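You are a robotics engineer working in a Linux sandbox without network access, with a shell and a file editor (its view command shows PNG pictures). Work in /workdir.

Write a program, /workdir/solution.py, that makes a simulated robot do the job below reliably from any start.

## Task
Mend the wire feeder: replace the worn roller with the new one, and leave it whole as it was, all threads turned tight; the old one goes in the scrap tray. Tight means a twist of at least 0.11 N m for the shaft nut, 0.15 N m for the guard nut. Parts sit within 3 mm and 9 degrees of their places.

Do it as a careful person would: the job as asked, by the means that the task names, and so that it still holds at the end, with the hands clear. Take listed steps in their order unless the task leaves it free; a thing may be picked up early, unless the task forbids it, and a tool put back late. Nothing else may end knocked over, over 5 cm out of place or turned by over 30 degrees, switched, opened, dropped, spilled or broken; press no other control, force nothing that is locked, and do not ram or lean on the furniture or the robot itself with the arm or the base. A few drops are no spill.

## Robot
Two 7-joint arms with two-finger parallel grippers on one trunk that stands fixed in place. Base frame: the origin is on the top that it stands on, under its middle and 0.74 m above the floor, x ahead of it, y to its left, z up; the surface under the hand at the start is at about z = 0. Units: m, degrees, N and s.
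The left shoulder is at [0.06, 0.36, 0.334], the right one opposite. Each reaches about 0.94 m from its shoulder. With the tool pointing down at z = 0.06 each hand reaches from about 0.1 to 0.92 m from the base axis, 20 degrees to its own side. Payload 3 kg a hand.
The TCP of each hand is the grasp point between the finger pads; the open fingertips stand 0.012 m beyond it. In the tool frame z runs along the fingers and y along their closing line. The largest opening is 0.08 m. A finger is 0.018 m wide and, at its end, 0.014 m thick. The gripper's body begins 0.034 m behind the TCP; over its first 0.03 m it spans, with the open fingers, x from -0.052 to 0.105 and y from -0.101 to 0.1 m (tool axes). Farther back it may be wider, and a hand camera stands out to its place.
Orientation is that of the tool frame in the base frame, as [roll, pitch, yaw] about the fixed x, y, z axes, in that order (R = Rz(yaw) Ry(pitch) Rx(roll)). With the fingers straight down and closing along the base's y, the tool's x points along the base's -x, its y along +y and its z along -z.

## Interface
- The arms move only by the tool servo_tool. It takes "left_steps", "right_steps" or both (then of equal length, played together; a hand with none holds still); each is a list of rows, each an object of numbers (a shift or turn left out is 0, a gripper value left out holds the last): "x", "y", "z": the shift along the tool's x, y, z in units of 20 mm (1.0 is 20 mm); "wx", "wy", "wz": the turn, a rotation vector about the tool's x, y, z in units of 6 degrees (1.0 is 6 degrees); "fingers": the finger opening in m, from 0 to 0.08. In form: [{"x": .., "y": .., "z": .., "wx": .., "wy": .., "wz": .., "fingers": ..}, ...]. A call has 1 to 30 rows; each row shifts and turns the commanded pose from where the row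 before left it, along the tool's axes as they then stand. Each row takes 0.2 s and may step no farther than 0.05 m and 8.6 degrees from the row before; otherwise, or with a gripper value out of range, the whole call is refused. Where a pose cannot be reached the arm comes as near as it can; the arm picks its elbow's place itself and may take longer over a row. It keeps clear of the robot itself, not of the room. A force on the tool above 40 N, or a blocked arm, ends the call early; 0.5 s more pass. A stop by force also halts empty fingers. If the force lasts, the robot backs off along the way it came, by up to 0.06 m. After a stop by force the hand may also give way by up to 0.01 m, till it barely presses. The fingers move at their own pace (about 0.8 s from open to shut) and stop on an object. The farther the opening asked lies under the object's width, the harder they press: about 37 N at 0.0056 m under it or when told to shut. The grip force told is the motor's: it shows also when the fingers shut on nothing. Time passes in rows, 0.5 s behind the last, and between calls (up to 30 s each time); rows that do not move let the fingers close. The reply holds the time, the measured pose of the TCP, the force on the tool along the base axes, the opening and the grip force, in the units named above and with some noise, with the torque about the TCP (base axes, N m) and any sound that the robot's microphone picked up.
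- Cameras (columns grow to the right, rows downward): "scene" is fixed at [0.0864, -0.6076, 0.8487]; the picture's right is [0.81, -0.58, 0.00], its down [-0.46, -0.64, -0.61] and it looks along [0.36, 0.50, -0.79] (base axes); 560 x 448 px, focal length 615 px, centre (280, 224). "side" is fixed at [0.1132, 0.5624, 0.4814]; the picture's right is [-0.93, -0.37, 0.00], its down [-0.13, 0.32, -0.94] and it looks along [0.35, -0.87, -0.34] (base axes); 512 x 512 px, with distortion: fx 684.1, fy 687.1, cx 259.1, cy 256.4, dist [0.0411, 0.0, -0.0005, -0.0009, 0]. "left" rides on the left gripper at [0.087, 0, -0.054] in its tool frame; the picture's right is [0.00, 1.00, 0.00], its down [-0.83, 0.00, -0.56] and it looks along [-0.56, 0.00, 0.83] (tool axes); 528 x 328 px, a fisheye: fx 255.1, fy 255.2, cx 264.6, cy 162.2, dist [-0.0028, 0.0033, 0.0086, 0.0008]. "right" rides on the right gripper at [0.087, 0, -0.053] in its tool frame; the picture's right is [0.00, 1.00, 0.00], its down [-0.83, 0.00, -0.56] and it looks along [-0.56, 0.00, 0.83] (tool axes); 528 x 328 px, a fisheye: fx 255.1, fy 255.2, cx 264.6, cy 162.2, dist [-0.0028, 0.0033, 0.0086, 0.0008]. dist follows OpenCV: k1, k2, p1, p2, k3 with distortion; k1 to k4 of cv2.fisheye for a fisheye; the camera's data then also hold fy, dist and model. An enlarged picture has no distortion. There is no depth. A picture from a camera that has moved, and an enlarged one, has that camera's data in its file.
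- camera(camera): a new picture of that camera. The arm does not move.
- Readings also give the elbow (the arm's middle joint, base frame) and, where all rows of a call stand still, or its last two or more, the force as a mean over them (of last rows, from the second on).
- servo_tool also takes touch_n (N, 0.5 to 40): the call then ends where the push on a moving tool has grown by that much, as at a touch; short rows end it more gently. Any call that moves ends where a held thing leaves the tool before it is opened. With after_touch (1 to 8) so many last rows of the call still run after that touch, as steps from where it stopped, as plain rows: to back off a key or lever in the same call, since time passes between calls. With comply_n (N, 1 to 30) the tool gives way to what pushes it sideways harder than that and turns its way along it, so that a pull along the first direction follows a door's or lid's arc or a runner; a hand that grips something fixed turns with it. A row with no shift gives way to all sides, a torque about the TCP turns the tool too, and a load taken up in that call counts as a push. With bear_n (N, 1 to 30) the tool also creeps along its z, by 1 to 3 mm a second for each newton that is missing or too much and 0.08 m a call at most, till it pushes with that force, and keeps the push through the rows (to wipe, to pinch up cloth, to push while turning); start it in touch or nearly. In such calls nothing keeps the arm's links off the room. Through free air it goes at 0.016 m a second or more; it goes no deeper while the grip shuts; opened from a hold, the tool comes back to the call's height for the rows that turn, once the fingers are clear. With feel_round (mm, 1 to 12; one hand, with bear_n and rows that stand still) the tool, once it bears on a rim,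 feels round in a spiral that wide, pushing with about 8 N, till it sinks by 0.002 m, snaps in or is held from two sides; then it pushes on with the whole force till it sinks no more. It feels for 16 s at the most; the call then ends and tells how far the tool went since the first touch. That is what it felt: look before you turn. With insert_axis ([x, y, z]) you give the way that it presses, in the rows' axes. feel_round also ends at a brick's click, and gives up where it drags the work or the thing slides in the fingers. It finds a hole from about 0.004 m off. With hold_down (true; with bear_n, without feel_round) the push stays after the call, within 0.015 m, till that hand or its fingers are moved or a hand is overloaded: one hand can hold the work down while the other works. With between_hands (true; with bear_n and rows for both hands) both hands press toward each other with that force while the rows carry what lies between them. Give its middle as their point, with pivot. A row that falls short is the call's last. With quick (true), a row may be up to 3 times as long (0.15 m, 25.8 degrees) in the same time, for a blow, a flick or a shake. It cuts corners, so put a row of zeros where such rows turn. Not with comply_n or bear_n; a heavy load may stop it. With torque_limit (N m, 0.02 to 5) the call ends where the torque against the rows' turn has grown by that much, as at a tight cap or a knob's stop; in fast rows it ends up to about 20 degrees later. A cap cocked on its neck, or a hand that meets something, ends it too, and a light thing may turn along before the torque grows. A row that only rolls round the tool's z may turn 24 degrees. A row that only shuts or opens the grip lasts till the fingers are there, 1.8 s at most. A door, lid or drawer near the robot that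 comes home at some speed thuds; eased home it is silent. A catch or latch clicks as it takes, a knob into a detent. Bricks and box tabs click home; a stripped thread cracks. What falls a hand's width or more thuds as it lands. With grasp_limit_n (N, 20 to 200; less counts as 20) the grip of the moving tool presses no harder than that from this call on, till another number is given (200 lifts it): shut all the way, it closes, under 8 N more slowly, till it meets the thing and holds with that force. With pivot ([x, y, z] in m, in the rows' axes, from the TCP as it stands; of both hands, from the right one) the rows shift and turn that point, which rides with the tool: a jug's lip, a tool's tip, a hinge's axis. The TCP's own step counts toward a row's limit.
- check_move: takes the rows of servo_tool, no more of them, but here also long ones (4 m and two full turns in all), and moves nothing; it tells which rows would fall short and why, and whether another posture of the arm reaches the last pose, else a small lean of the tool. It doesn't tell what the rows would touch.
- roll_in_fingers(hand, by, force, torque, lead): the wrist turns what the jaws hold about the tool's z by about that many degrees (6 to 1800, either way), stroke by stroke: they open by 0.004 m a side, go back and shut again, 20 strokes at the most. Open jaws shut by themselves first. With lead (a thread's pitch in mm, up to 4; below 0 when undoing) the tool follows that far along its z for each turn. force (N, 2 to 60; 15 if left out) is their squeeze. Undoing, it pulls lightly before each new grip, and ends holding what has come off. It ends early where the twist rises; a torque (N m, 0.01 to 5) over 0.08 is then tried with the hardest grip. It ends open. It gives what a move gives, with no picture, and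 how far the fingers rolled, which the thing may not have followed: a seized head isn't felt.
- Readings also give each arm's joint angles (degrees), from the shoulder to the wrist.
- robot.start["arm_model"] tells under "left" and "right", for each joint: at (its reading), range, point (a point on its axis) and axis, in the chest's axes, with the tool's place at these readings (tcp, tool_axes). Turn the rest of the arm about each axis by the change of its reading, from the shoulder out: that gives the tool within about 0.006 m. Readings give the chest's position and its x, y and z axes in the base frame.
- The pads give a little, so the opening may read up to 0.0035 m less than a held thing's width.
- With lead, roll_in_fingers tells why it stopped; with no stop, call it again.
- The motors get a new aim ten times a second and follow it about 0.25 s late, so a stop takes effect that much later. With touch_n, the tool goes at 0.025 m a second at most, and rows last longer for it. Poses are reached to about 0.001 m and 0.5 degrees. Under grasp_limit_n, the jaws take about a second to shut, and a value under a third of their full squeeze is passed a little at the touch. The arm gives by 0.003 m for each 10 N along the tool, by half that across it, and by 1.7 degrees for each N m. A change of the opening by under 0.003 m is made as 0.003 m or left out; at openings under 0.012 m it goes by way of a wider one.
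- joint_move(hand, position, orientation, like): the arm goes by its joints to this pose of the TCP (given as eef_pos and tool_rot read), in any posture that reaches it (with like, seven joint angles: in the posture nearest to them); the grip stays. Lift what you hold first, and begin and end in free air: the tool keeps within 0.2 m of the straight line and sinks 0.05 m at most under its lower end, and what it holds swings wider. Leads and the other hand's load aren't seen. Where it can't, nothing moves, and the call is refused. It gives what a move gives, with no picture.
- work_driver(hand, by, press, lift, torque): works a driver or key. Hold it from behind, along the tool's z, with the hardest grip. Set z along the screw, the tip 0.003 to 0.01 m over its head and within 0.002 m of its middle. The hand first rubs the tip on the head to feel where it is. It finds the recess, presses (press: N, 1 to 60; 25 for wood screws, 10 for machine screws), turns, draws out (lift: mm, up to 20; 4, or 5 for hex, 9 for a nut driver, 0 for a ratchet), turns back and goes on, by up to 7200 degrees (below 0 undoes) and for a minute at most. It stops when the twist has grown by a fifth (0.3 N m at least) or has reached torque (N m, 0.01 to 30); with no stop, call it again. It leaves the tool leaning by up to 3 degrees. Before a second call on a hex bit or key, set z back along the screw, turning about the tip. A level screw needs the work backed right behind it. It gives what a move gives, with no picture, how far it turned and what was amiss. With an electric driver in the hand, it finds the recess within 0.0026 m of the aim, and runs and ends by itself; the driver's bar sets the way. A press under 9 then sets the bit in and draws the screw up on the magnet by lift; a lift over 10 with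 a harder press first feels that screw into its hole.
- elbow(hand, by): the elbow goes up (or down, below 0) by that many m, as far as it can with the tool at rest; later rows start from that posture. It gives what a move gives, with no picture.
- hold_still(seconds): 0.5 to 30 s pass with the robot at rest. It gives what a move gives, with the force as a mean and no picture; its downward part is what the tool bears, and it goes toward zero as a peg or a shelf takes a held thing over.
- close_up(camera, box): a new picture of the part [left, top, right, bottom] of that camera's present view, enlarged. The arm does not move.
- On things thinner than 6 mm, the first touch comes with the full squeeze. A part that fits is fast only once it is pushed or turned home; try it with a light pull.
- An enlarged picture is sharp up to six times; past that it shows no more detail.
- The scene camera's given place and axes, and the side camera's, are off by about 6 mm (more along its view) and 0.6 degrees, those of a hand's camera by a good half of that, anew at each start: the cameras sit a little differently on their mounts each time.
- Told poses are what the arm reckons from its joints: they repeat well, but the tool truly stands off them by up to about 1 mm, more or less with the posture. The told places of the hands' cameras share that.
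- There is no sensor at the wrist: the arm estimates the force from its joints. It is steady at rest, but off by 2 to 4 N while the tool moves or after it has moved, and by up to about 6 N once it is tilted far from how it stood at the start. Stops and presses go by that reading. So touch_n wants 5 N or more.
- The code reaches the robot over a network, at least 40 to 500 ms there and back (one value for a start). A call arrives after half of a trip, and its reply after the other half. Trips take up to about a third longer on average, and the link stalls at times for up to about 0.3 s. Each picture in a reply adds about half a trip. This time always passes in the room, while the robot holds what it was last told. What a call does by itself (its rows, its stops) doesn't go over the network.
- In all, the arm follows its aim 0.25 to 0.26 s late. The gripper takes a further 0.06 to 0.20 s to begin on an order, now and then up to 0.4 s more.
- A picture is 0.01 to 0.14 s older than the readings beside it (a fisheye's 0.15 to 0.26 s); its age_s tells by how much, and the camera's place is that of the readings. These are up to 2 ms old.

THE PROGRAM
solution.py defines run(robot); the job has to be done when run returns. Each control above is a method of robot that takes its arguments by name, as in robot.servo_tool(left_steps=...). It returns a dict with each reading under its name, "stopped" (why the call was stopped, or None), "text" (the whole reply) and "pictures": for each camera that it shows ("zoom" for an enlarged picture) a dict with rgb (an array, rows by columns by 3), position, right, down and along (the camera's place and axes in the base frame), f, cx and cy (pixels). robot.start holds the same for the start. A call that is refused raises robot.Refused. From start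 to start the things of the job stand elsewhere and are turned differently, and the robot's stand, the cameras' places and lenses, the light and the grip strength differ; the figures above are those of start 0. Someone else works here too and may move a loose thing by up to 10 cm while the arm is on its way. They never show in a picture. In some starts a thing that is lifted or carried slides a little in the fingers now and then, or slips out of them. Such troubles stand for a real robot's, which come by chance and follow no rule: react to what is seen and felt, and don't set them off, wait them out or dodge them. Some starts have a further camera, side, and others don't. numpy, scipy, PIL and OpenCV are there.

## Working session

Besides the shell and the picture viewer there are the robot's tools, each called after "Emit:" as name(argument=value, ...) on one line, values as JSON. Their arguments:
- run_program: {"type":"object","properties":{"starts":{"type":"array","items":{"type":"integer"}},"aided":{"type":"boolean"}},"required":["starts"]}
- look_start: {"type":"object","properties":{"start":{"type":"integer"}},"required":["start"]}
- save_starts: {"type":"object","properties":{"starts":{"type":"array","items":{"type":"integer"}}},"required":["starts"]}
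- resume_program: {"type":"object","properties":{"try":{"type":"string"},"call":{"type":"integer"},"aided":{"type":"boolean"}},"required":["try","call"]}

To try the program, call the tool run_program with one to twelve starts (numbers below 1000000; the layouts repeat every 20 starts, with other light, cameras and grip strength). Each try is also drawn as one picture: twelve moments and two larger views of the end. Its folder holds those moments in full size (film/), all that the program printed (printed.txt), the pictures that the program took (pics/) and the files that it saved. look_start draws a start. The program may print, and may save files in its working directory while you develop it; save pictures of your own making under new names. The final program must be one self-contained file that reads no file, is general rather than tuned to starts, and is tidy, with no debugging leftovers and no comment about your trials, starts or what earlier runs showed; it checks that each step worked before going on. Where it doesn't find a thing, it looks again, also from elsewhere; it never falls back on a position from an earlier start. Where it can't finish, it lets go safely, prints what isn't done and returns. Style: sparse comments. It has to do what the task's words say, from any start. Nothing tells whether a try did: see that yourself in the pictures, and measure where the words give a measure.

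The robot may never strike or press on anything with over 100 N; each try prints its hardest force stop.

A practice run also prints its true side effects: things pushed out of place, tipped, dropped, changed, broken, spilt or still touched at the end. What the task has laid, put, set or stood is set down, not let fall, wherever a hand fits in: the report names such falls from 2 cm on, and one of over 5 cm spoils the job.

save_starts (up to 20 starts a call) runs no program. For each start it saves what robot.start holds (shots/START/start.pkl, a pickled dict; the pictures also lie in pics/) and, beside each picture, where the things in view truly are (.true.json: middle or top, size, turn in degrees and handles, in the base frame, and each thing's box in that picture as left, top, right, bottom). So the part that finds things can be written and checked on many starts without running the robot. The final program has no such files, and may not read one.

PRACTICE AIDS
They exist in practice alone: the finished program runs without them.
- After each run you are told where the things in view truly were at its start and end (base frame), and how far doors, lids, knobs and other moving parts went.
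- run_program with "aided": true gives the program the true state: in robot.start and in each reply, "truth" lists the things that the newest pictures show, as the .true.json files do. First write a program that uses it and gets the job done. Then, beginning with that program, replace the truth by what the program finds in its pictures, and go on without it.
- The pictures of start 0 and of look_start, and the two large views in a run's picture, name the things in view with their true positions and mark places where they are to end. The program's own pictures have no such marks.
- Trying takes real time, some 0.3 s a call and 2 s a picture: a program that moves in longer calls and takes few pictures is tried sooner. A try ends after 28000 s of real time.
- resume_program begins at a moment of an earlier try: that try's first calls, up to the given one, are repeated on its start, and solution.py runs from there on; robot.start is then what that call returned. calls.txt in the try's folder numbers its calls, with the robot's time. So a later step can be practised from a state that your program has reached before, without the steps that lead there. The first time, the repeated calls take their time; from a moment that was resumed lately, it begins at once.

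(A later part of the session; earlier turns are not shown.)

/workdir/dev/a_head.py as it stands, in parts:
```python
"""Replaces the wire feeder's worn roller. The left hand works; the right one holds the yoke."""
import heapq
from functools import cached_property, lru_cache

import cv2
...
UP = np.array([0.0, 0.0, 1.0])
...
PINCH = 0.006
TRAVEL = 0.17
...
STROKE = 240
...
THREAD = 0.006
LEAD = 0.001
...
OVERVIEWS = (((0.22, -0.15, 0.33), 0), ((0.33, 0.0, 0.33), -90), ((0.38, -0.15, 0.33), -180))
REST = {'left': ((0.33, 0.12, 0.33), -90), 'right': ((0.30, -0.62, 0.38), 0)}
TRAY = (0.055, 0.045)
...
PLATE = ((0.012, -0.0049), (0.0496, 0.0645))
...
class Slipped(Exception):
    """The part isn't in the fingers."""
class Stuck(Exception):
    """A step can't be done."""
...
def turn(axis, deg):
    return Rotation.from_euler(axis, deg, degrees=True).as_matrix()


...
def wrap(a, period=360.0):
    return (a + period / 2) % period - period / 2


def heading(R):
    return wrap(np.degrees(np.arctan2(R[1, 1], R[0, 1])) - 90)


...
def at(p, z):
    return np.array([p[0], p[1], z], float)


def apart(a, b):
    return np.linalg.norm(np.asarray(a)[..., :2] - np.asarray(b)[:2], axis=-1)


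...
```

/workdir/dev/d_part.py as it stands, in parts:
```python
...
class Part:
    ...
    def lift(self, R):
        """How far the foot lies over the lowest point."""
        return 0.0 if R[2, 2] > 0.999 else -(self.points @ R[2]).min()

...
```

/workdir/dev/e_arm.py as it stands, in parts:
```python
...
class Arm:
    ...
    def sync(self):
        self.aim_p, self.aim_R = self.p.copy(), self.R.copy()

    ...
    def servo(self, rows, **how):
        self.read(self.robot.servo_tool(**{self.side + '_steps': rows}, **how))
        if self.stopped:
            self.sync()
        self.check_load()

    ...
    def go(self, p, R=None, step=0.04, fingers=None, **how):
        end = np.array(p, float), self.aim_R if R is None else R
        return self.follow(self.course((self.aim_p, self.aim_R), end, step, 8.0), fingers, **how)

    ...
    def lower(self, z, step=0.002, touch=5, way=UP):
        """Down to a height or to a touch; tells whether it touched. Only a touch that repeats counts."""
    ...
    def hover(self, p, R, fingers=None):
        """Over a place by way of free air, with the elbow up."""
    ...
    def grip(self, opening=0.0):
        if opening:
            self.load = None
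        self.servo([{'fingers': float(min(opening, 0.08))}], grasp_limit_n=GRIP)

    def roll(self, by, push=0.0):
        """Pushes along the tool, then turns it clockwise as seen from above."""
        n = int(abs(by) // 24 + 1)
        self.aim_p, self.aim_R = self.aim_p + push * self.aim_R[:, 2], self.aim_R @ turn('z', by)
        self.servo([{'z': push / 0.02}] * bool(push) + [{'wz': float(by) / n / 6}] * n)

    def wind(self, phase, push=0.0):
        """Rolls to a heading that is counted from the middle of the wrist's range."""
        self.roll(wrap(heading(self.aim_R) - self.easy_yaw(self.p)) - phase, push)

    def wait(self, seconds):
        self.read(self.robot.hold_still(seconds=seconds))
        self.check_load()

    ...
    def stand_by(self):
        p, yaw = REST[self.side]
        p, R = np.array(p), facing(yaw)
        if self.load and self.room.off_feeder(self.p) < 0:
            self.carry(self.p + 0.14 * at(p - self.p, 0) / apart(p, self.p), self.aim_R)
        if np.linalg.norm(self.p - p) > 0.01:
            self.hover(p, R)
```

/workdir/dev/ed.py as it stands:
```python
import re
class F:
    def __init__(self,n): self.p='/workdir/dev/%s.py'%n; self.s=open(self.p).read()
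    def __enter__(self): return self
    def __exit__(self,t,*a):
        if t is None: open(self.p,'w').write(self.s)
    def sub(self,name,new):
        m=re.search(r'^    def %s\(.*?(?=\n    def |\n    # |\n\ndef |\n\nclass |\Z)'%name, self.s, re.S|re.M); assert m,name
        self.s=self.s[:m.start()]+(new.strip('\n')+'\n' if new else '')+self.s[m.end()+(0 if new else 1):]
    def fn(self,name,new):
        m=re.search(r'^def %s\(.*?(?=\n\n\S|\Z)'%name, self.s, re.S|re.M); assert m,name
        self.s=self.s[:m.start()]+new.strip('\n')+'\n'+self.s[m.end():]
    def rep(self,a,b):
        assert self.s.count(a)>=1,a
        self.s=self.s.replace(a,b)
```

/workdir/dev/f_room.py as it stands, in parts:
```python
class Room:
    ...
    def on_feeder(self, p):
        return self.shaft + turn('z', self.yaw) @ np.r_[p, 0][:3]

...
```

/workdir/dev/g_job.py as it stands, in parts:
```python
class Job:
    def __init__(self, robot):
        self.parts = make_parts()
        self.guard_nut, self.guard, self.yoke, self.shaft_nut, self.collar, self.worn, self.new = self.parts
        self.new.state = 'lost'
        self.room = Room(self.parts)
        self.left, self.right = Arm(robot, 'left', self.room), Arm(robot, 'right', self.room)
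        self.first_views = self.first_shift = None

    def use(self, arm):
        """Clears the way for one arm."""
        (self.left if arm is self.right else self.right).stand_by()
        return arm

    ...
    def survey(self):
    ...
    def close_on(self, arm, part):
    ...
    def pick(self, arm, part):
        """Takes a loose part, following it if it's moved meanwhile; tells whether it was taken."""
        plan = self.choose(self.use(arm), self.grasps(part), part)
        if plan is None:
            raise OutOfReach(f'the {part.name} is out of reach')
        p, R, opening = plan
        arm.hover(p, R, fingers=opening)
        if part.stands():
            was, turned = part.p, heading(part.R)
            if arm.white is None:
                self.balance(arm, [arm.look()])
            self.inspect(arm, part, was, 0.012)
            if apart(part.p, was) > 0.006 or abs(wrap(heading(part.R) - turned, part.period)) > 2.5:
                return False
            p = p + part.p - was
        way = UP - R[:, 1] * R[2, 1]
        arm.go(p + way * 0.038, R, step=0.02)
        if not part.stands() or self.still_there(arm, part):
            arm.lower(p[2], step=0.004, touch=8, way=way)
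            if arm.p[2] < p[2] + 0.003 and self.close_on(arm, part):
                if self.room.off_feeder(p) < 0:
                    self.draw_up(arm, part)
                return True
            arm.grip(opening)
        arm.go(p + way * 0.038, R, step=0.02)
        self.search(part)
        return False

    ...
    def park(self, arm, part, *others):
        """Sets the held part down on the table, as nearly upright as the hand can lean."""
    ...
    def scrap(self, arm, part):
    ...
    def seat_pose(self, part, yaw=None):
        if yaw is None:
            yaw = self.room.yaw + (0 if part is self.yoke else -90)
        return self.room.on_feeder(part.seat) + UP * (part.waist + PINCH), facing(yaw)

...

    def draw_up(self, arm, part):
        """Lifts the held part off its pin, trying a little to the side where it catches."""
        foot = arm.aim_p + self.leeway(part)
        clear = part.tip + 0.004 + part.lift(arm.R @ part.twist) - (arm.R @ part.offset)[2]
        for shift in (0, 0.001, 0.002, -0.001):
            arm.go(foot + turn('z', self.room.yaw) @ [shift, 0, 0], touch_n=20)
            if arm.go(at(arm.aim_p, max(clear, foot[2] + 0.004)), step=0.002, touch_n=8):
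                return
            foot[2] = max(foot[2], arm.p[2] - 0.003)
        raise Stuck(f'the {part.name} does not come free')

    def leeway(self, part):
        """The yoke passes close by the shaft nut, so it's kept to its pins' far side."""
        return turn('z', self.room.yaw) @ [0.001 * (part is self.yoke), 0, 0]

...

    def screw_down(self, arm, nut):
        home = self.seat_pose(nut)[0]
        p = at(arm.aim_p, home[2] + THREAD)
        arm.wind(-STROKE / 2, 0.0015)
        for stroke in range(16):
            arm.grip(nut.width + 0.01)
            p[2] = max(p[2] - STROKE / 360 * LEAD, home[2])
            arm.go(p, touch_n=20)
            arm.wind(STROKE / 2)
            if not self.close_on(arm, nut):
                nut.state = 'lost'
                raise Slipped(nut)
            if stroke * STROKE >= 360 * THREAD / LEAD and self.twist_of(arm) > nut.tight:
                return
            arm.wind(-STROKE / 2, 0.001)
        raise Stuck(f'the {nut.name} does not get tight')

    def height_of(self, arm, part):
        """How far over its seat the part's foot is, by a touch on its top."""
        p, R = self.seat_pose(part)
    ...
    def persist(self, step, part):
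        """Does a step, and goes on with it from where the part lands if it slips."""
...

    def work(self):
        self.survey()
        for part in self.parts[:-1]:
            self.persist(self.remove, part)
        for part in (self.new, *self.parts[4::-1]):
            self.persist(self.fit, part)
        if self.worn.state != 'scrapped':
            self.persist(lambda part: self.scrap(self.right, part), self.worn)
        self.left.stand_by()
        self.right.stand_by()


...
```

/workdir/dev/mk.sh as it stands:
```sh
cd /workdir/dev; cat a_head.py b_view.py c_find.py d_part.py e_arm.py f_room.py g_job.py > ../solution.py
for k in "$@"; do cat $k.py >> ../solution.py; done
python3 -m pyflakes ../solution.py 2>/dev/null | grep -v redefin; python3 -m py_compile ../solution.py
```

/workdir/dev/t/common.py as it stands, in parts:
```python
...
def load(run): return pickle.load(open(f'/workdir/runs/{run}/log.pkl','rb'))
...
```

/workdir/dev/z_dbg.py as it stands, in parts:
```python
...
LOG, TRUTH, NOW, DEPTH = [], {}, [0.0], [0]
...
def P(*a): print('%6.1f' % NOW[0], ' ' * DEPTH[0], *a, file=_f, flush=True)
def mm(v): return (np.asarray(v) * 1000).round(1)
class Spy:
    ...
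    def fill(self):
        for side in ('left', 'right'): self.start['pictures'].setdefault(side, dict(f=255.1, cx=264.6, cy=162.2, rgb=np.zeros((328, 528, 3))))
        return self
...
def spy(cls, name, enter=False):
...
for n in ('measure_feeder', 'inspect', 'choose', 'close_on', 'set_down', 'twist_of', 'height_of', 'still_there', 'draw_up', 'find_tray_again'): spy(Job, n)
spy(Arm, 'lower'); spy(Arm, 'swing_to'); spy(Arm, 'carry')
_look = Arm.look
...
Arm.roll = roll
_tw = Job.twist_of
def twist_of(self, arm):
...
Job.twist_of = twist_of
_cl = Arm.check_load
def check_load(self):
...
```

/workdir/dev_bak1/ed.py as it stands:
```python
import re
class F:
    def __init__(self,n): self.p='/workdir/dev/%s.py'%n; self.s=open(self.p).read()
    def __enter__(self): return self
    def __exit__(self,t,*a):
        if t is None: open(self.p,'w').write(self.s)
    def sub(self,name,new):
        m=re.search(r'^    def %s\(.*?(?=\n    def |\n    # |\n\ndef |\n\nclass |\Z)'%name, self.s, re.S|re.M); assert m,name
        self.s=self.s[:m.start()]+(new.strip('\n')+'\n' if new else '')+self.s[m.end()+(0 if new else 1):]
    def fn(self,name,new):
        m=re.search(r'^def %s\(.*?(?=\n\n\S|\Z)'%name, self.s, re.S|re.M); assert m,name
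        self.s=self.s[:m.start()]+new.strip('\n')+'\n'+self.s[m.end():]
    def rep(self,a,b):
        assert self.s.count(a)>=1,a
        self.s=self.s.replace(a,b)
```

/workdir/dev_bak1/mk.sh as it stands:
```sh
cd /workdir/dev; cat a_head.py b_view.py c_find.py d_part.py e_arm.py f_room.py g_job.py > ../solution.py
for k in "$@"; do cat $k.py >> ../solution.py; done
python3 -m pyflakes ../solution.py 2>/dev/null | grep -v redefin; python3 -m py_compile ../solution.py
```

View /workdir/m1.png

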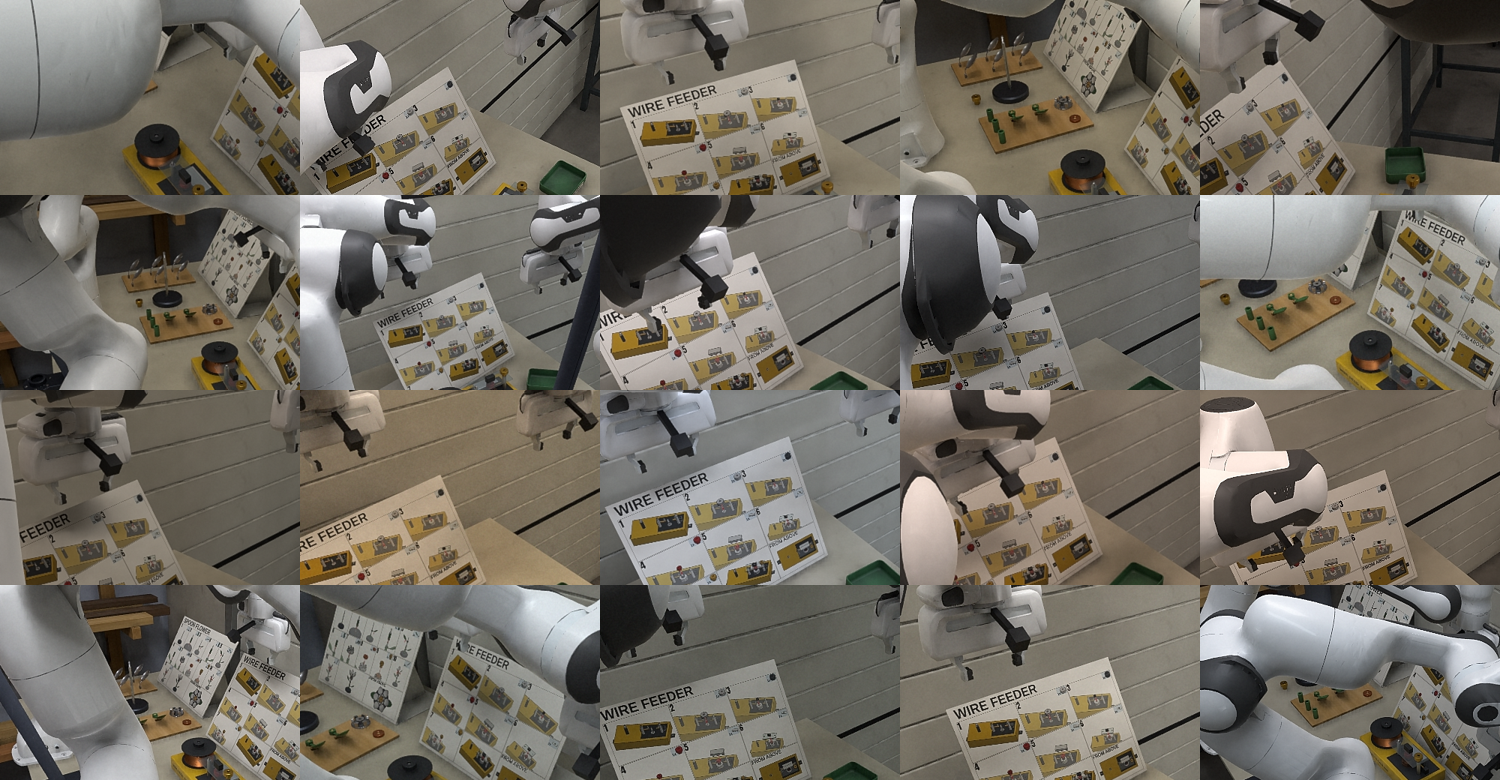

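```bash
cd /workdir; grep -l "passed its limit" runs/*/log.txt | tail -20; grep -h "passed its limit" runs/0[23]*/log.txt | sed 's/  */ /g' | cut -c1-200 | tail -20; python3 - <<'E'
import glob, json, pickle, numpy as np
for s in range(20):
    d=pickle.load(open(f'shots/{s}/start.pkl','rb'))
    t={}
    for f in glob.glob(f'shots/{s}/**/*.true.json',recursive=True):
        j=json.load(open(f)); 
        for x in (j if isinstance(j,list) else j.get('things',j.get('truth',[]))): t[x['name']]=x.get('centre',x.get('top'))
    print(s, np.round(d['pictures']['scene']['position'],2), np.round(d['pictures']['side']['position'],2) if 'side' in d['pictures'] else None, 'tray',t.get('scrap tray'), 'new', t.get('new roller'), 'shaft', t.get('worn roller'))
E
```

```text
runs/011_start1/log.txt
runs/011_start11/log.txt
runs/011_start3/log.txt
runs/014_start0/log.txt
runs/033_start120/log.txt
runs/033_start121/log.txt
runs/034_start204/log.txt
runs/034_start205/log.txt
runs/034_start211/log.txt
runs/035_start222/log.txt
 412.3 #214 servo_tool STOP stopped in row 5 (right hand): the force on the tool passed its limit at 40 N (the readings are from after the stop); the commanded pose is now the me
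 205.3 #116 servo_tool STOP stopped in row 5 (right hand): the force on the tool passed its limit at 43 N (the readings are from after the stop); the commanded pose is now the me
 319.6 #178 servo_tool STOP stopped in row 4 (left hand): the force on the tool passed its limit at 40 N (the readings are from after the stop); the commanded pose is now the mea
 341.6 #194 servo_tool STOP stopped in row 2 (left hand): the force on the tool passed its limit at 42 N (the readings are from after the stop); the commanded pose is now the mea
 347.9 #198 servo_tool STOP stopped in row 5 (left hand): the force on the tool passed its limit at 40 N (the readings are from after the stop); the commanded pose is now the mea
 356.0 #203 servo_tool STOP stopped in row 5 (left hand): the force on the tool passed its limit at 40 N (the readings are from after the stop); the commanded pose is now the mea
 209.8 #126 servo_tool STOP stopped in row 4 (right hand): the force on the tool passed its limit at 40 N (the readings are from after the stop); the commanded pose is now the me
 258.8 #157 servo_tool STOP stopped in row 4 (left hand): the force on the tool passed its limit at 40 N (the readings are from after the stop); the commanded pose is now the mea
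 266.4 #163 servo_tool STOP stopped in row 2 (left hand): the force on the tool passed its limit at 46 N (the readings are from after the stop); the commanded pose is now the mea
 272.1 #167 servo_tool STOP stopped in row 4 (left hand): the force on the tool passed its limit at 40 N (the readings are from after the stop); the commanded pose is now the mea
 278.9 #172 servo_tool STOP stopped in row 5 (left hand): the force on the tool passed its limit at 40 N (the readings are from after the stop); the commanded pose is now the mea
 285.9 #177 servo_tool STOP stopped in row 5 (left hand): the force on the tool passed its limit at 45 N (the readings are from after the stop); the commanded pose is now the mea
 292.6 #182 servo_tool STOP stopped in row 5 (left hand): the force on the tool passed its limit at 40 N (the readings are from after the stop); the commanded pose is now the mea
 402.1 #236 servo_tool STOP stopped in row 4 (right hand): the force on the tool passed its limit at 40 N (the readings are from after the stop); the commanded pose is now the me
 408.8 #241 servo_tool STOP stopped in row 4 (right hand): the force on the tool passed its limit at 40 N (the readings are from after the stop); the commanded pose is now the me
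 432.0 #252 servo_tool STOP stopped in row 7 (left hand): the force on the tool passed its limit at 40 N (the readings are from after the stop); the commanded pose is now the mea
 436.0 #255 servo_tool STOP stopped in row 4 (left hand): the force on the tool passed its limit at 51 N (the readings are from after the stop); the commanded pose is now the mea
 442.9 #257 servo_tool STOP stopped in row 2 (left hand): the force on the tool passed its limit at 63 N (the readings are from after the stop); the commanded pose is now the mea
 913.1 #534 servo_tool STOP stopped in row 3 (left hand): the force on the tool passed its limit at 56 N (the readings are from after the stop) (hand on the other arm); the comma
0 [ 0.09 -0.61  0.85] [0.11 0.56 0.48] tray [0.377, -0.346, 0.015] new [0.288, -0.252, 0.008] shaft [0.368, -0.13, 0.057]
1 [0.02 0.23 0.85] [-0.03 -1.05  0.37] tray [0.273, -0.419, 0.015] new [0.208, -0.195, 0.008] shaft [0.318, -0.23, 0.057]
2 [-0.21  0.21  0.69] [-0.06 -1.02  0.36] tray [0.247, -0.44, 0.015] new [0.257, -0.205, 0.008] shaft [0.368, -0.23, 0.057]
3 [ 0.06 -0.73  0.75] [-0.28 -1.55  0.69] tray None new [0.383, -0.279, 0.008] shaft [0.368, -0.13, 0.057]
4 [0.2  0.5  0.63] [-0.04 -0.83  0.44] tray [0.43, -0.354, 0.015] new [0.468, -0.202, 0.008] shaft [0.368, -0.13, 0.057]
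5 [ 0.04 -0.89  0.74] [0.09 0.59 0.53] tray [0.406, -0.324, 0.015] new [0.2, -0.186, 0.008] shaft [0.368, -0.13, 0.057]
6 [-0.51  0.41  0.92] [ 0.02 -0.91  0.49] tray [0.356, -0.325, 0.015] new [0.185, -0.142, 0.008] shaft [0.368, -0.13, 0.057]
7 [-0.08  0.34  0.66] [-0.14 -0.84  0.49] tray [0.408, -0.329, 0.015] new [0.282, -0.353, 0.008] shaft [0.368, -0.13, 0.057]
8 [-0.17  0.34  0.76] [-0.05 -1.    0.37] tray [0.43, -0.339, 0.015] new [0.257, -0.166, 0.008] shaft [0.368, -0.13, 0.057]
9 [-0.08 -0.66  0.81] [-0.05 -1.31  0.52] tray [0.482, -0.386, 0.015] new [0.299, -0.373, 0.008] shaft [0.368, -0.18, 0.057]
10 [-0.14  0.37  0.6 ] [ 0.12 -0.93  0.36] tray [0.258, -0.31, 0.015] new [0.38, -0.301, 0.008] shaft [0.368, -0.13, 0.057]
11 [-0.2   0.23  0.77] [-0.09 -0.94  0.33] tray [0.278, -0.36, 0.015] new [0.212, -0.236, 0.008] shaft [0.318, -0.18, 0.057]
12 [-0.09  0.19  0.75] [-0.08 -0.84  0.35] tray [0.35, -0.344, 0.015] new [0.435, -0.098, 0.008] shaft [0.318, -0.13, 0.057]
13 [-0.06  0.25  0.78] [ 0.04 -0.97  0.4 ] tray [0.414, -0.301, 0.015] new [0.305, -0.339, 0.008] shaft [0.368, -0.13, 0.057]
14 [-0.07  0.18  0.86] [-0.11 -0.94  0.48] tray None new [0.27, -0.193, 0.008] shaft [0.368, -0.13, 0.057]
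15 [-0.05 -0.81  0.67] [0.12 0.6  0.5 ] tray [0.317, -0.278, 0.015] new [0.202, -0.248, 0.008] shaft [0.368, -0.13, 0.057]
16 [-0.08 -0.7   0.72] [0.1  0.56 0.51] tray [0.42, -0.306, 0.015] new [0.464, -0.16, 0.008] shaft [0.368, -0.13, 0.057]
17 [-0.18  0.33  0.69] [ 0.11 -1.    0.44] tray [0.43, -0.307, 0.015] new [0.254, -0.222, 0.008] shaft [0.368, -0.13, 0.057]
18 [-0.18  0.28  0.68] [-0.03 -0.93  0.5 ] tray None new [0.266, -0.383, 0.008] shaft [0.368, -0.13, 0.057]
19 [-0.18 -0.9   0.99] [-0.09 -0.89  0.36] tray [0.378, -0.349, 0.015] new [0.275, -0.358, 0.008] shaft [0.368, -0.13, 0.057]
```

```bash
cd /workdir; for r in 035_start220 035_start222; do sed -n '/> screw_down L shaft nut/,/height_of/p;/> screw_down L guard nut/,/height_of/p' runs/$r/log.txt | grep -v "close_on" | sed 's/  */ /g; s/\[ /[/g' | cut -c1-150; done
```

```text
 482.3 > screw_down L shaft nut #266
 484.4 roll 133 dz -0.4 [368. -130.1 98.1] F [2.1 0.2 3.2] Tz -0.08 w 0.023 [43 27 14 121 -12 34 -157] true [368 -130 88] y-34.0 t0
 493.2 roll 239 dz -0.6 [368.1 -129.8 97. ] F [0.1 0.8 1.3] Tz 0.02 w 0.023 [43 27 14 121 -12 34 -157] true [368 -130 87] y85.0 t0
 502.1 roll 240 dz -0.6 [368.2 -129.9 96.5] F [1.7 -0.1 2.8] Tz -0.07 w 0.0227 [43 27 14 121 -12 34 -157] true [368 -130 87] y-156.0 t0
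 510.9 roll 239 dz -0.9 [367.8 -129.6 95.4] F [1.4 0.8 1.5] Tz -0.08 w 0.0227 [43 27 14 121 -11 34 -157] true [368 -130 86] y-38.0 t0
 519.6 roll 239 dz -0.5 [368.2 -130. 95. ] F [1.8 -1.8 3.3] Tz -0.05 w 0.0227 [42 27 15 121 -12 34 -157] true [368 -130 85] y80.0 t0
 528.6 roll 240 dz -0.8 [367.9 -129.7 94.1] F [-0.7 0.9 3.1] Tz 0.0 w 0.0227 [43 27 15 121 -12 34 -157] true [368 -130 85] y-162.0 t0
 537.4 roll 240 dz -0.8 [368.3 -130.2 93.4] F [2.7 -2.8 1.9] Tz -0.16 w 0.0227 [43 28 14 120 -12 34 -157] true [368 -130 84] y-43.0 t0
 547.1 roll 240 dz -0.5 [367.7 -129.7 92.8] F [1.2 0.9 2.1] Tz 0.02 w 0.0227 [42 28 16 121 -13 34 -156] true [368 -130 83] y77.0 t0
 555.7 roll 239 dz -0.8 [367.7 -129.9 91.9] F [-0.3 1.2 1.1] Tz -0.28 w 0.0227 [43 28 15 121 -12 33 -157] true [368 -130 83] y-163.0 t0
 564.3 roll 239 dz 0.1 [367.9 -129.6 91.7] F [-0.1 0.8 3.1] Tz 0.08 w 0.023 [42 28 15 121 -13 33 -156] true [368 -130 82] y99.0 t0
 591.2 twist_of L -> 0.3785 | tcp [368.3 -129.5 91.7] F [0.4 1.1 0.8] w 0.023
 591.2 felt 0.223 0.156
 600.6 lower 0.0980 -> True | tcp [368.1 -129.6 103.5] F [-0.7 1.7 3.9] w 0.0
 602.2 height_of L shaft nut -> 0.0005 | tcp [367.7 -129.2 170. ] F [0.3 2. 1. ] w 0.0 | est [368. -129.4 73. ] 0 t0 seated true [368 -130 82] y99.0 t
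 699.0 > screw_down L guard nut #404
 701.1 roll 135 dz -0.3 [368.6 -178.4 124.4] F [1.6 -5.1 2.1] Tz 0.07 w 0.0241 [26 34 36 111 -29 44 -147] true [368 -178 114] y-65.0 t0
 710.7 roll 239 dz -0.5 [367.5 -177.4 124. ] F [0.3 -3.2 1.8] Tz -0.12 w 0.0241 [25 35 37 111 -30 44 -146] true [368 -178 113] y54.0 t0
 720.5 roll 240 dz -0.6 [367.9 -177.7 123.7] F [-1. -4. 2.2] Tz -0.2 w 0.0238 [24 35 38 111 -31 44 -145] true [368 -178 113] y172.0 t0
 730.0 roll 239 dz -0.6 [367.5 -177.3 122.4] F [2. -3. 3.1] Tz 0.0 w 0.0238 [24 36 39 111 -31 44 -145] true [368 -178 112] y-71.0 t0
 739.3 roll 240 dz -0.8 [367.9 -177.6 122. ] F [0. -2.1 3.3] Tz -0.07 w 0.0238 [23 36 39 110 -32 45 -145] true [368 -178 111] y47.0 t0
 749.1 roll 240 dz -0.7 [367.8 -177.5 120.8] F [0.2 -2.6 3.5] Tz -0.02 w 0.0238 [23 36 40 110 -33 45 -144] true [368 -178 111] y165.0 t0
 758.8 roll 240 dz -0.6 [367.7 -177.1 120.2] F [-1.5 -3.1 1.2] Tz 0.03 w 0.0238 [22 37 40 110 -33 45 -144] true [368 -178 110] y-75.0 t0
 768.0 roll 240 dz -1.0 [368.1 -177.8 119.4] F [-0.6 -3.1 0.6] Tz -0.07 w 0.0238 [22 37 40 110 -33 45 -144] true [368 -178 109] y45.0 t0
 777.5 roll 240 dz -0.9 [367.8 -177.6 118.8] F [0. -2.2 2. ] Tz -0.01 w 0.0238 [21 38 41 110 -34 46 -144] true [368 -178 109] y165.0 t0
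 786.9 roll 240 dz -0.2 [367.4 -177.1 118.5] F [-1.6 -0.4 3.8] Tz 0.1 w 0.0238 [21 38 42 110 -35 46 -143] true [368 -178 108] y41.0 t0
 814.7 twist_of L -> 0.3342 | tcp [368.5 -176. 119. ] F [0.5 1. 0.6] w 0.0238
 814.7 felt 0.197 0.137
 823.8 lower 0.1250 -> True | tcp [369.1 -177.2 130.1] F [-1.5 0.8 2.5] w 0.0
 824.8 height_of L guard nut -> 0.0001 | tcp [368.6 -176.7 170.5] F [-0.5 0.5 -1.1] w 0.0 | est [368.3 -177.4 99. ] 0 t0 seated true [368 -178 108] y3
 501.1 > screw_down L shaft nut #274
 503.2 roll 137 dz 0.0 [368.2 -229.2 99.1] F [0.5 0.5 3.9] Tz 0.01 w 0.0232 [51 38 12 100 -11 43 -158] true [368 -230 88] y91.0 t0
 512.6 roll 240 dz -0.3 [368.9 -229.9 97. ] F [3.7 -2.1 2.2] Tz -0.05 w 0.0232 [51 38 12 100 -11 42 -159] true [368 -230 87] y-149.0 t0
 522.0 roll 240 dz -0.4 [368.8 -229.5 96.8] F [2.1 -2.8 1.5] Tz -0.03 w 0.0232 [51 38 12 100 -11 42 -158] true [368 -230 87] y-29.0 t0
 531.8 roll 240 dz -0.3 [368.9 -230. 95.8] F [3.5 -2.1 1.6] Tz -0.01 w 0.0232 [50 39 13 100 -12 42 -158] true [368 -230 86] y90.0 t0
 541.1 roll 240 dz -0.6 [368.8 -229.9 94.8] F [4.3 -0.3 2.4] Tz -0.12 w 0.0232 [51 39 12 100 -11 42 -159] true [368 -230 85] y-150.0 t0
 550.0 roll 239 dz -0.4 [368.6 -229.6 94.1] F [3.9 -0.2 2.7] Tz -0.17 w 0.0232 [51 39 12 100 -12 42 -158] true [368 -230 85] y-31.0 t0
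 558.9 roll 239 dz -0.4 [368.8 -229.8 93.8] F [3.8 -0.2 0.9] Tz 0.01 w 0.0232 [51 39 13 100 -12 42 -158] true [368 -230 84] y89.0 t0
 569.1 roll 240 dz -0.4 [368.7 -229.6 92.5] F [2.8 -2.6 0.4] Tz -0.02 w 0.0232 [50 39 13 100 -12 42 -158] true [368 -230 83] y-151.0 t0
 578.9 roll 240 dz -0.1 [369. -229.9 92.5] F [5. -2.5 1.1] Tz -0.09 w 0.0232 [51 39 13 100 -12 42 -158] true [368 -230 83] y-31.0 t0
 588.4 roll 240 dz -0.6 [367.4 -228.5 90.9] F [-1.2 2.2 1.7] Tz 0.12 w 0.0232 [51 39 13 100 -12 42 -157] true [368 -230 82] y-132.0 t0
 616.7 twist_of L -> 0.2360 | tcp [368.6 -228.9 91.8] F [2. 1.1 1.4] w 0.0228
 616.7 felt 0.130 0.106
 625.7 lower 0.0980 -> True | tcp [368.6 -229.6 103.9] F [1.8 -0.5 2.4] w 0.0
 627.2 height_of L shaft nut -> 0.0009 | tcp [368.5 -229.1 169.7] F [2.6 -0.3 0.5] w 0.0 | est [368.5 -229.5 73. ] 0 t0 seated true [368 -230 82] y-13
 765.0 > screw_down L guard nut #429
 767.1 roll 139 dz -0.3 [368.5 -277.2 125. ] F [1. 3.2 3.7] Tz -0.07 w 0.0236 [48 44 20 87 -17 52 -156] true [368 -278 114] y68.0 t0
 776.3 roll 240 dz -0.4 [368.6 -277.7 123.7] F [1.5 -2. 3. ] Tz -0.24 w 0.0236 [48 44 20 87 -18 52 -156] true [368 -278 113] y-172.0 t0
 785.4 roll 239 dz -0.3 [368.8 -277.5 122.9] F [4.3 -3.3 2.1] Tz -0.01 w 0.0236 [48 44 19 88 -17 51 -156] true [368 -278 113] y-53.0 t0
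 795.5 roll 240 dz -0.4 [368.6 -277.6 122.2] F [3.3 -3.1 2.9] Tz -0.06 w 0.0236 [47 44 21 88 -19 51 -155] true [368 -278 112] y67.0 t0
 804.7 roll 240 dz -0.5 [368.8 -277.8 121. ] F [3.3 -2.1 1.6] Tz -0.15 w 0.0239 [48 44 19 88 -17 51 -156] true [368 -278 111] y-171.0 t0
 814.1 roll 239 dz -0.3 [368.7 -277.6 120.9] F [4. -1.5 4. ] Tz -0.06 w 0.0236 [48 44 20 88 -18 51 -156] true [368 -278 111] y-52.0 t0
 823.1 roll 240 dz -0.2 [369. -278. 120.2] F [2.5 -1.5 2.7] Tz -0.09 w 0.0236 [48 44 20 87 -18 51 -156] true [368 -278 110] y68.0 t0
 832.7 roll 240 dz -0.5 [368.9 -277.8 119.5] F [3.4 -1.6 1.9] Tz -0.16 w 0.0236 [48 44 20 88 -18 51 -156] true [368 -278 109] y-172.0 t0
 842.1 roll 239 dz -0.5 [368.7 -277.5 119. ] F [2.7 -0.5 3.4] Tz -0.11 w 0.0236 [48 44 20 88 -18 51 -156] true [368 -278 109] y-52.0 t0
 851.1 roll 239 dz -1.1 [368.4 -277.1 117.5] F [-0.6 0.5 1.2] Tz 0.16 w 0.0243 [47 45 21 88 -19 51 -155] true [368 -278 108] y171.0 t0
 879.2 twist_of L -> 0.1920 | tcp [368.7 -277.4 118.7] F [1.7 -1.3 2.4] w 0.0239
 879.2 felt 0.049 0.143
 888.2 lower 0.1250 -> True | tcp [367.7 -277.4 130.6] F [1. 0. 2.1] w 0.0
 889.3 height_of L guard nut -> 0.0006 | tcp [368.6 -277.1 169.3] F [1. 1.8 1.9] w 0.0 | est [368.6 -277.5 99. ] 0 t0 seated true [368 -278 108] y169.
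```

```bash
cd /workdir; awk '$2>=877 && $2<=882' runs/035_start222/calls.txt; awk '$2>=615 && $2<=619' runs/035_start222/calls.txt; cat > dev/x_t.py <<'E'


def run(robot):
    global SPY, JOB
    SPY = Spy(robot).fill(); JOB = j = Job(SPY)
    arm = j.left
    name = 'guard nut' if arm.p[2] > 0.11 else 'shaft nut'
    def mean():
        t = []
        for _ in range(6): arm.wait(0.5); t.append(arm.torque[2])
        return np.mean(t)
    def yaw():
        SPY.camera(camera='left'); return TRUTH[name]['yaw']
    arm.grip(0.035); print('open', '%.3f' % mean(), yaw()); arm.grip(); print('shut', '%.3f' % mean(), yaw())
    out = []
    for k in range(14): arm.roll(3); out.append('%.2f' % mean())
    print('forward', out, yaw())
    arm.grip(0.035); print('open', '%.3f' % mean(), yaw()); arm.grip(); print('shut', '%.3f' % mean(), yaw())
    out = []
    for k in range(22): arm.roll(-2); out.append('%.2f/%d' % (mean(), yaw()))
    print('back', out)
E
bash dev/mk.sh z_dbg x_t
```

```text
501 877.4 s servo_tool
502 878.3 s servo_tool
503 879.2 s servo_tool
504 880.3 s servo_tool
505 881.4 s servo_tool
347 615.7 s servo_tool
348 616.7 s servo_tool
349 617.8 s servo_tool
```

Emit:
resume_program(try="035_start222", call=503, aided=true)

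```text
start 222: the program ran to its end; ended at 1219 s after 307 calls; force stops 0; side effects: wf guard nut is still touched; picture: runs/038_start222/film.png
truly, at the start (base frame, m): new roller middle [0.257, -0.205, 0.008], turned -129.0 degrees; shaft collar middle [0.368, -0.23, 0.069], turned -90.0 degrees; pressure yoke middle [0.395, -0.23, 0.06], turned -90.0 degrees; roller guard middle [0.368, -0.23, 0.106], turned -90.0 degrees; shaft nut middle [0.368, -0.23, 0.082], turned -90.0 degrees; guard nut middle [0.368, -0.278, 0.109], turned -90.0 degrees; worn roller middle [0.368, -0.23, 0.057], turned -90.0 degrees; scrap top [0.247, -0.44, 0.004], turned 167.0 degrees; spool nut middle [0.38, -0.1, 0.098], turned -90.0 degrees; wire spool middle [0.38, -0.1, 0.068], turned -90.0 degrees; feeder leaflet middle [0.603, -0.194, 0.133], turned -91.0 degrees; scrap tray middle [0.247, -0.44, 0.015], turned 167.0 degrees; centre disc middle [0.475, 0.17, 0.014], turned 90.0 degrees; spoon leaf middle [0.395, 0.232, 0.034], turned -90.0 degrees; petal holder middle [0.475, 0.255, 0.019], turned -90.0 degrees; stem sleeve middle [0.265, 0.16, 0.028], turned 90.0 degrees
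truly, at the end (base frame, m): new roller middle [0.368, -0.23, 0.057], turned -179.0 degrees; shaft collar middle [0.369, -0.23, 0.069], turned -142.0 degrees; pressure yoke middle [0.395, -0.23, 0.06], turned -90.0 degrees; roller guard middle [0.368, -0.23, 0.106], turned -90.0 degrees; shaft nut middle [0.368, -0.23, 0.082], turned -132.0 degrees; guard nut middle [0.368, -0.278, 0.108], turned 178.0 degrees; worn roller middle [0.393, 0.078, 0.008], turned 60.0 degrees; scrap top [0.247, -0.44, 0.004], turned 167.0 degrees; spool nut middle [0.38, -0.1, 0.098], turned -90.0 degrees; wire spool middle [0.38, -0.1, 0.068], turned -90.0 degrees; scrap tray middle [0.247, -0.44, 0.015], turned 167.0 degrees; feeder leaflet middle [0.603, -0.194, 0.133], turned -91.0 degrees
open -0.152 169.0
shut -0.085 169.0
forward ['-0.11', '-0.10', '-0.04', '-0.01', '-0.07', '-0.06', '0.05', '0.01', '-0.03', '0.05', '0.02', '0.12', '-0.06', '-0.09'] 168.0
open -0.098 168.0
shut -0.132 168.0
back ['-0.11/169', '-0.04/169', '-0.04/169', '0.14/169', '0.00/169', '-0.09/169', '0.02/169', '0.05/169', '0.04/169', '-0.13/170', '-0.24/170', '-0.26/170', '-0.21/171', '-0.25/173', '-0.18/174', '-0.16/175', '-0.18/175', '-0.07/176', '-0.05/177', '-0.09/177', '0.02/177', '0.06/178']
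```

```bash
cd /workdir; cat > dev/x_t.py <<'E'


def run(robot):
    global SPY, JOB
    SPY = Spy(robot).fill(); JOB = j = Job(SPY)
    arm = j.left
    name = 'guard nut' if arm.p[2] > 0.11 else 'shaft nut'
    def yaw():
        SPY.camera(camera='left'); return TRUTH[name]['yaw']
    def trial(lim, shut):
        arm.grip(0.035); arm.wind(40)
        if shut: arm.grip()
        h = heading(arm.R)
        arm.servo([{'wz': 0.5}] * 24, torque_limit=lim); arm.sync()
        return '%.2f:%d%s' % (lim, wrap(h - heading(arm.R)), '*' if arm.stopped else '')
    print('free', [trial(l, False) for l in (0.05, 0.08, 0.11, 0.15, 0.15, 0.2)])
    print('shut', [trial(l, True) for l in (0.11, 0.15, 0.15, 0.18, 0.2, 0.2, 0.23, 0.25, 0.28, 0.3, 0.35)], yaw())
    arm.grip(0.035)
    for t in (0.17, 0.25):
        r = robot.roll_in_fingers(hand='left', by=60, force=40, torque=t, lead=1); print(r['text'][:330], yaw())
E
bash dev/mk.sh z_dbg x_t
```

```text
(no output)
```

Emit:
resume_program(try="035_start222", call=503, aided=true)

```text
start 222: the program ran to its end; ended at 993 s after 68 calls; force stops 0; side effects: none; picture: runs/039_start222/film.png
truly, at the start (base frame, m): new roller middle [0.257, -0.205, 0.008], turned -129.0 degrees; shaft collar middle [0.368, -0.23, 0.069], turned -90.0 degrees; pressure yoke middle [0.395, -0.23, 0.06], turned -90.0 degrees; roller guard middle [0.368, -0.23, 0.106], turned -90.0 degrees; shaft nut middle [0.368, -0.23, 0.082], turned -90.0 degrees; guard nut middle [0.368, -0.278, 0.109], turned -90.0 degrees; worn roller middle [0.368, -0.23, 0.057], turned -90.0 degrees; scrap top [0.247, -0.44, 0.004], turned 167.0 degrees; spool nut middle [0.38, -0.1, 0.098], turned -90.0 degrees; wire spool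 middle [0.38, -0.1, 0.068], turned -90.0 degrees; feeder leaflet middle [0.603, -0.194, 0.133], turned -91.0 degrees; scrap tray middle [0.247, -0.44, 0.015], turned 167.0 degrees; centre disc middle [0.475, 0.17, 0.014], turned 90.0 degrees; spoon leaf middle [0.395, 0.232, 0.034], turned -90.0 degrees; petal holder middle [0.475, 0.255, 0.019], turned -90.0 degrees; stem sleeve middle [0.265, 0.16, 0.028], turned 90.0 degrees
truly, at the end (base frame, m): new roller middle [0.368, -0.23, 0.057], turned -179.0 degrees; shaft collar middle [0.369, -0.23, 0.069], turned -142.0 degrees; pressure yoke middle [0.395, -0.23, 0.06], turned -90.0 degrees; roller guard middle [0.369, -0.23, 0.106], turned -90.0 degrees; shaft nut middle [0.368, -0.23, 0.082], turned -132.0 degrees; guard nut middle [0.368, -0.278, 0.108], turned 169.0 degrees; worn roller middle [0.393, 0.078, 0.008], turned 60.0 degrees; scrap top [0.247, -0.44, 0.004], turned 167.0 degrees; spool nut middle [0.38, -0.1, 0.098], turned -90.0 degrees; wire spool middle [0.38, -0.1, 0.068], turned -90.0 degrees; scrap tray middle [0.247, -0.44, 0.015], turned 167.0 degrees; feeder leaflet middle [0.603, -0.194, 0.133], turned -91.0 degrees
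free ['0.05:7*', '0.08:6*', '0.11:51*', '0.15:72', '0.15:41*', '0.20:72']
shut ['0.11:1*', '0.15:1*', '0.15:2*', '0.18:1*', '0.20:1*', '0.20:1*', '0.23:1*', '0.25:3*', '0.28:5*', '0.30:2*', '0.35:4*'] 169.0
time: 980.4
left_eef_pos: [0.3685, -0.2773, 0.1163]
left_tool_rot: [-180.0, -0.2, 106.3]
left_ft_force: [1.6, 0.4, -0.2]
left_mean force: [1.6, 0.49, -0.02]
left_wrist_torque: [0.09, 0.26, -0.03]
left_grip_width: 0.0376
left_grasp_force: 0.1
left_joint angles: [66.7, 42.8, -3.1, 87.7, 2.7, 49.8, -11.0]
left_elbow: [0.1729, 0.108 169.0
time: 992.6
left_eef_pos: [0.3685, -0.2773, 0.1162]
left_tool_rot: [-180.0, -0.2, 105.9]
left_ft_force: [2.7, 0.3, 2.7]
left_mean force: [2.7, 0.33, 2.68]
left_wrist_torque: [0.03, 0.2, -0.15]
left_grip_width: 0.0376
left_grasp_force: 0.1
left_joint angles: [66.2, 42.8, -2.6, 87.7, 2.3, 49.7, -11.2]
left_elbow: [0.1739, 0.1101,  169.0
```

```bash
cd /workdir; python3 - <<'E'
import sys; sys.path.insert(0,'/workdir/dev')
from ed import F
with F('a_head') as f:
    f.rep("'left': ((0.33, 0.12, 0.33), -90)", "'left': ((0.40, 0.36, 0.42), -90)")
with F('e_arm') as f:
    f.sub('lower', '''
    def creep(self, z, step=0.002, touch=5, way=UP):
        """Down or up to a height or to a touch; tells whether it touched. Only a touch that repeats counts."""
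        sense = np.sign(z - self.p[2])
        for _ in range(8):
            was = self.p[2]
            if self.go(self.aim_p + way * (z - self.aim_p[2]) / way[2], step=step, touch_n=touch):
                return False
            if sense * (self.p[2] - was) < 0.0008:
                break
            step = min(step, 0.002)
        return True
''')
with F('g_job') as f:
    f.rep('arm.lower(', 'arm.creep(')
    f.sub('draw_up', '''
    def draw_up(self, arm, part):
        """Lifts the held part off its pin, trying a little to the side where it catches."""
        foot = arm.aim_p + self.leeway(part) / 2
        clear = part.tip + 0.004 + part.lift(arm.R @ part.twist) - (arm.R @ part.offset)[2]
        for shift in (0, 0.001, -0.0007, 0.002, -0.0015, 0):
            arm.go(foot + turn('z', self.room.yaw) @ [shift, 0, 0], touch_n=20)
            if not arm.creep(max(clear, arm.p[2] + 0.004), touch=12):
                return
            foot[2] = max(foot[2], arm.p[2] - 0.003)
        raise Stuck(f'the {part.name} does not come free')
''')
    f.sub('twist_of', '''
    def twist_of(self, arm, idle):
        """Drags the shut jaws round the knurl of a nut that is home; gives the peak torque over the idle one."""
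        torques = []
        for _ in range(24):
            arm.roll(5)
            torques.append(arm.torque[2])
        ripple = np.mean(np.array(torques) * np.exp(1j * np.radians(60 * np.arange(24))))
        return np.mean(torques) - idle + 2 * abs(ripple)
''')
    f.sub('screw_down', '''
    def screw_down(self, arm, nut):
        home, idle = self.seat_pose(nut)[0], []
        p = at(arm.aim_p, home[2] + THREAD)
        arm.wind(-STROKE / 2, 0.0015)
        for stroke in range(16):
            idle.append(arm.torque[2])
            arm.grip(nut.width + 0.01)
            p[2] = max(p[2] - STROKE / 360 * LEAD, home[2])
            arm.go(p, touch_n=20)
            arm.wind(STROKE / 2)
            if not self.close_on(arm, nut):
                nut.state = 'lost'
                raise Slipped(nut)
            if stroke * STROKE >= 360 * THREAD / LEAD and self.twist_of(arm, np.mean(idle[:8])) > nut.tight + 0.02:
                return
            arm.wind(-STROKE / 2, 0.001)
        raise Stuck(f'the {nut.name} does not get tight')
''')
    i = f.s.index('    def work(self):')
    f.s = f.s[:i] + '''    def finish_scrapping(self, part):
        if part.state != 'scrapped':
            self.scrap(self.right, part)

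    def work(self):
        self.survey()
        for part in self.parts[:-1]:
            self.persist(self.remove, part)
        for part in (self.new, *self.parts[4::-1]):
            self.persist(self.fit, part)
            self.fitted.append(part)
        self.persist(self.finish_scrapping, self.worn)

    def let_go(self, arm):
        """Leaves a held part on its pin if it's there, else on the table, and takes the hand clear."""
        part = arm.load
        with suppress(Stuck, Slipped):
            foot = arm.p + arm.R @ part.offset if part else None
            if part and (foot[2] > part.tip or apart(foot, self.room.on_feeder(part.seat)) > 0.005):
                self.park(self.use(arm), part)
        with suppress(Slipped):
            if arm.load and arm.p[2] > TRAVEL:
                arm.hover(self.room.on_feeder(PLATE[0]), arm.aim_R)
            if arm.load:
                arm.creep(PINCH + 0.008, step=0.004)
        arm.grip(arm.width + 0.012)
        arm.stand_by()

    def undone(self):
        steps = [f'fit the {part.name}' for part in (self.new, *self.parts[4::-1]) if part not in self.fitted]
        return steps + ['put the worn roller in the tray'] * (self.worn.state != 'scrapped')


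def run(robot):
    job = Job(robot)
    try:
        job.work()
    except (Stuck, robot.Refused) as trouble:
        print(f'Stopped: {trouble}. Not done: {", ".join(job.undone())}.')
        for arm in sorted((job.left, job.right), key=lambda arm: arm.p[2]):
            with suppress(robot.Refused):
                job.let_go(arm)
    else:
        job.left.stand_by()
        job.right.stand_by()
        print('The feeder is mended.')
'''
    f.rep("        self.first_views = self.first_shift = None\n", "        self.first_views = self.first_shift = None\n        self.fitted = []\n")
with F('a_head') as f:
    f.rep("import heapq\n", "import heapq\nfrom contextlib import suppress\n")
with F('z_dbg') as f:
    f.rep("spy(Arm, 'lower')", "spy(Arm, 'creep')")
    a = f.s.index('_tw = Job.twist_of'); b = f.s.index('_cl = Arm.check_load')
    f.s = f.s[:a] + f.s[b:]
    a = f.s.index('def run(robot):')
    f.s = f.s[:a] + '''_run, _init, _work = run, Job.__init__, Job.work
def init(self, robot):
    global JOB
    JOB = self; _init(self, robot)
def work(self):
    try: _work(self)
    except Exception: P(traceback.format_exc()); raise
Job.__init__, Job.work = init, work
def run(robot):
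    global SPY
    SPY = Spy(robot).fill()
    try: _run(SPY)
    except Exception as e:
        P(traceback.format_exc()); print('CRASH', repr(e), end='')
    finally:
        P('end', mm(JOB.room.shaft) if JOB.room.shaft is not None else None, JOB.room.yaw); pickle.dump(LOG, open('log.pkl', 'wb'))
'''
E
grep -n "lower" dev/[a-g]_*.py; bash dev/mk.sh z_dbg y_drop
```

```text
(no output)
```

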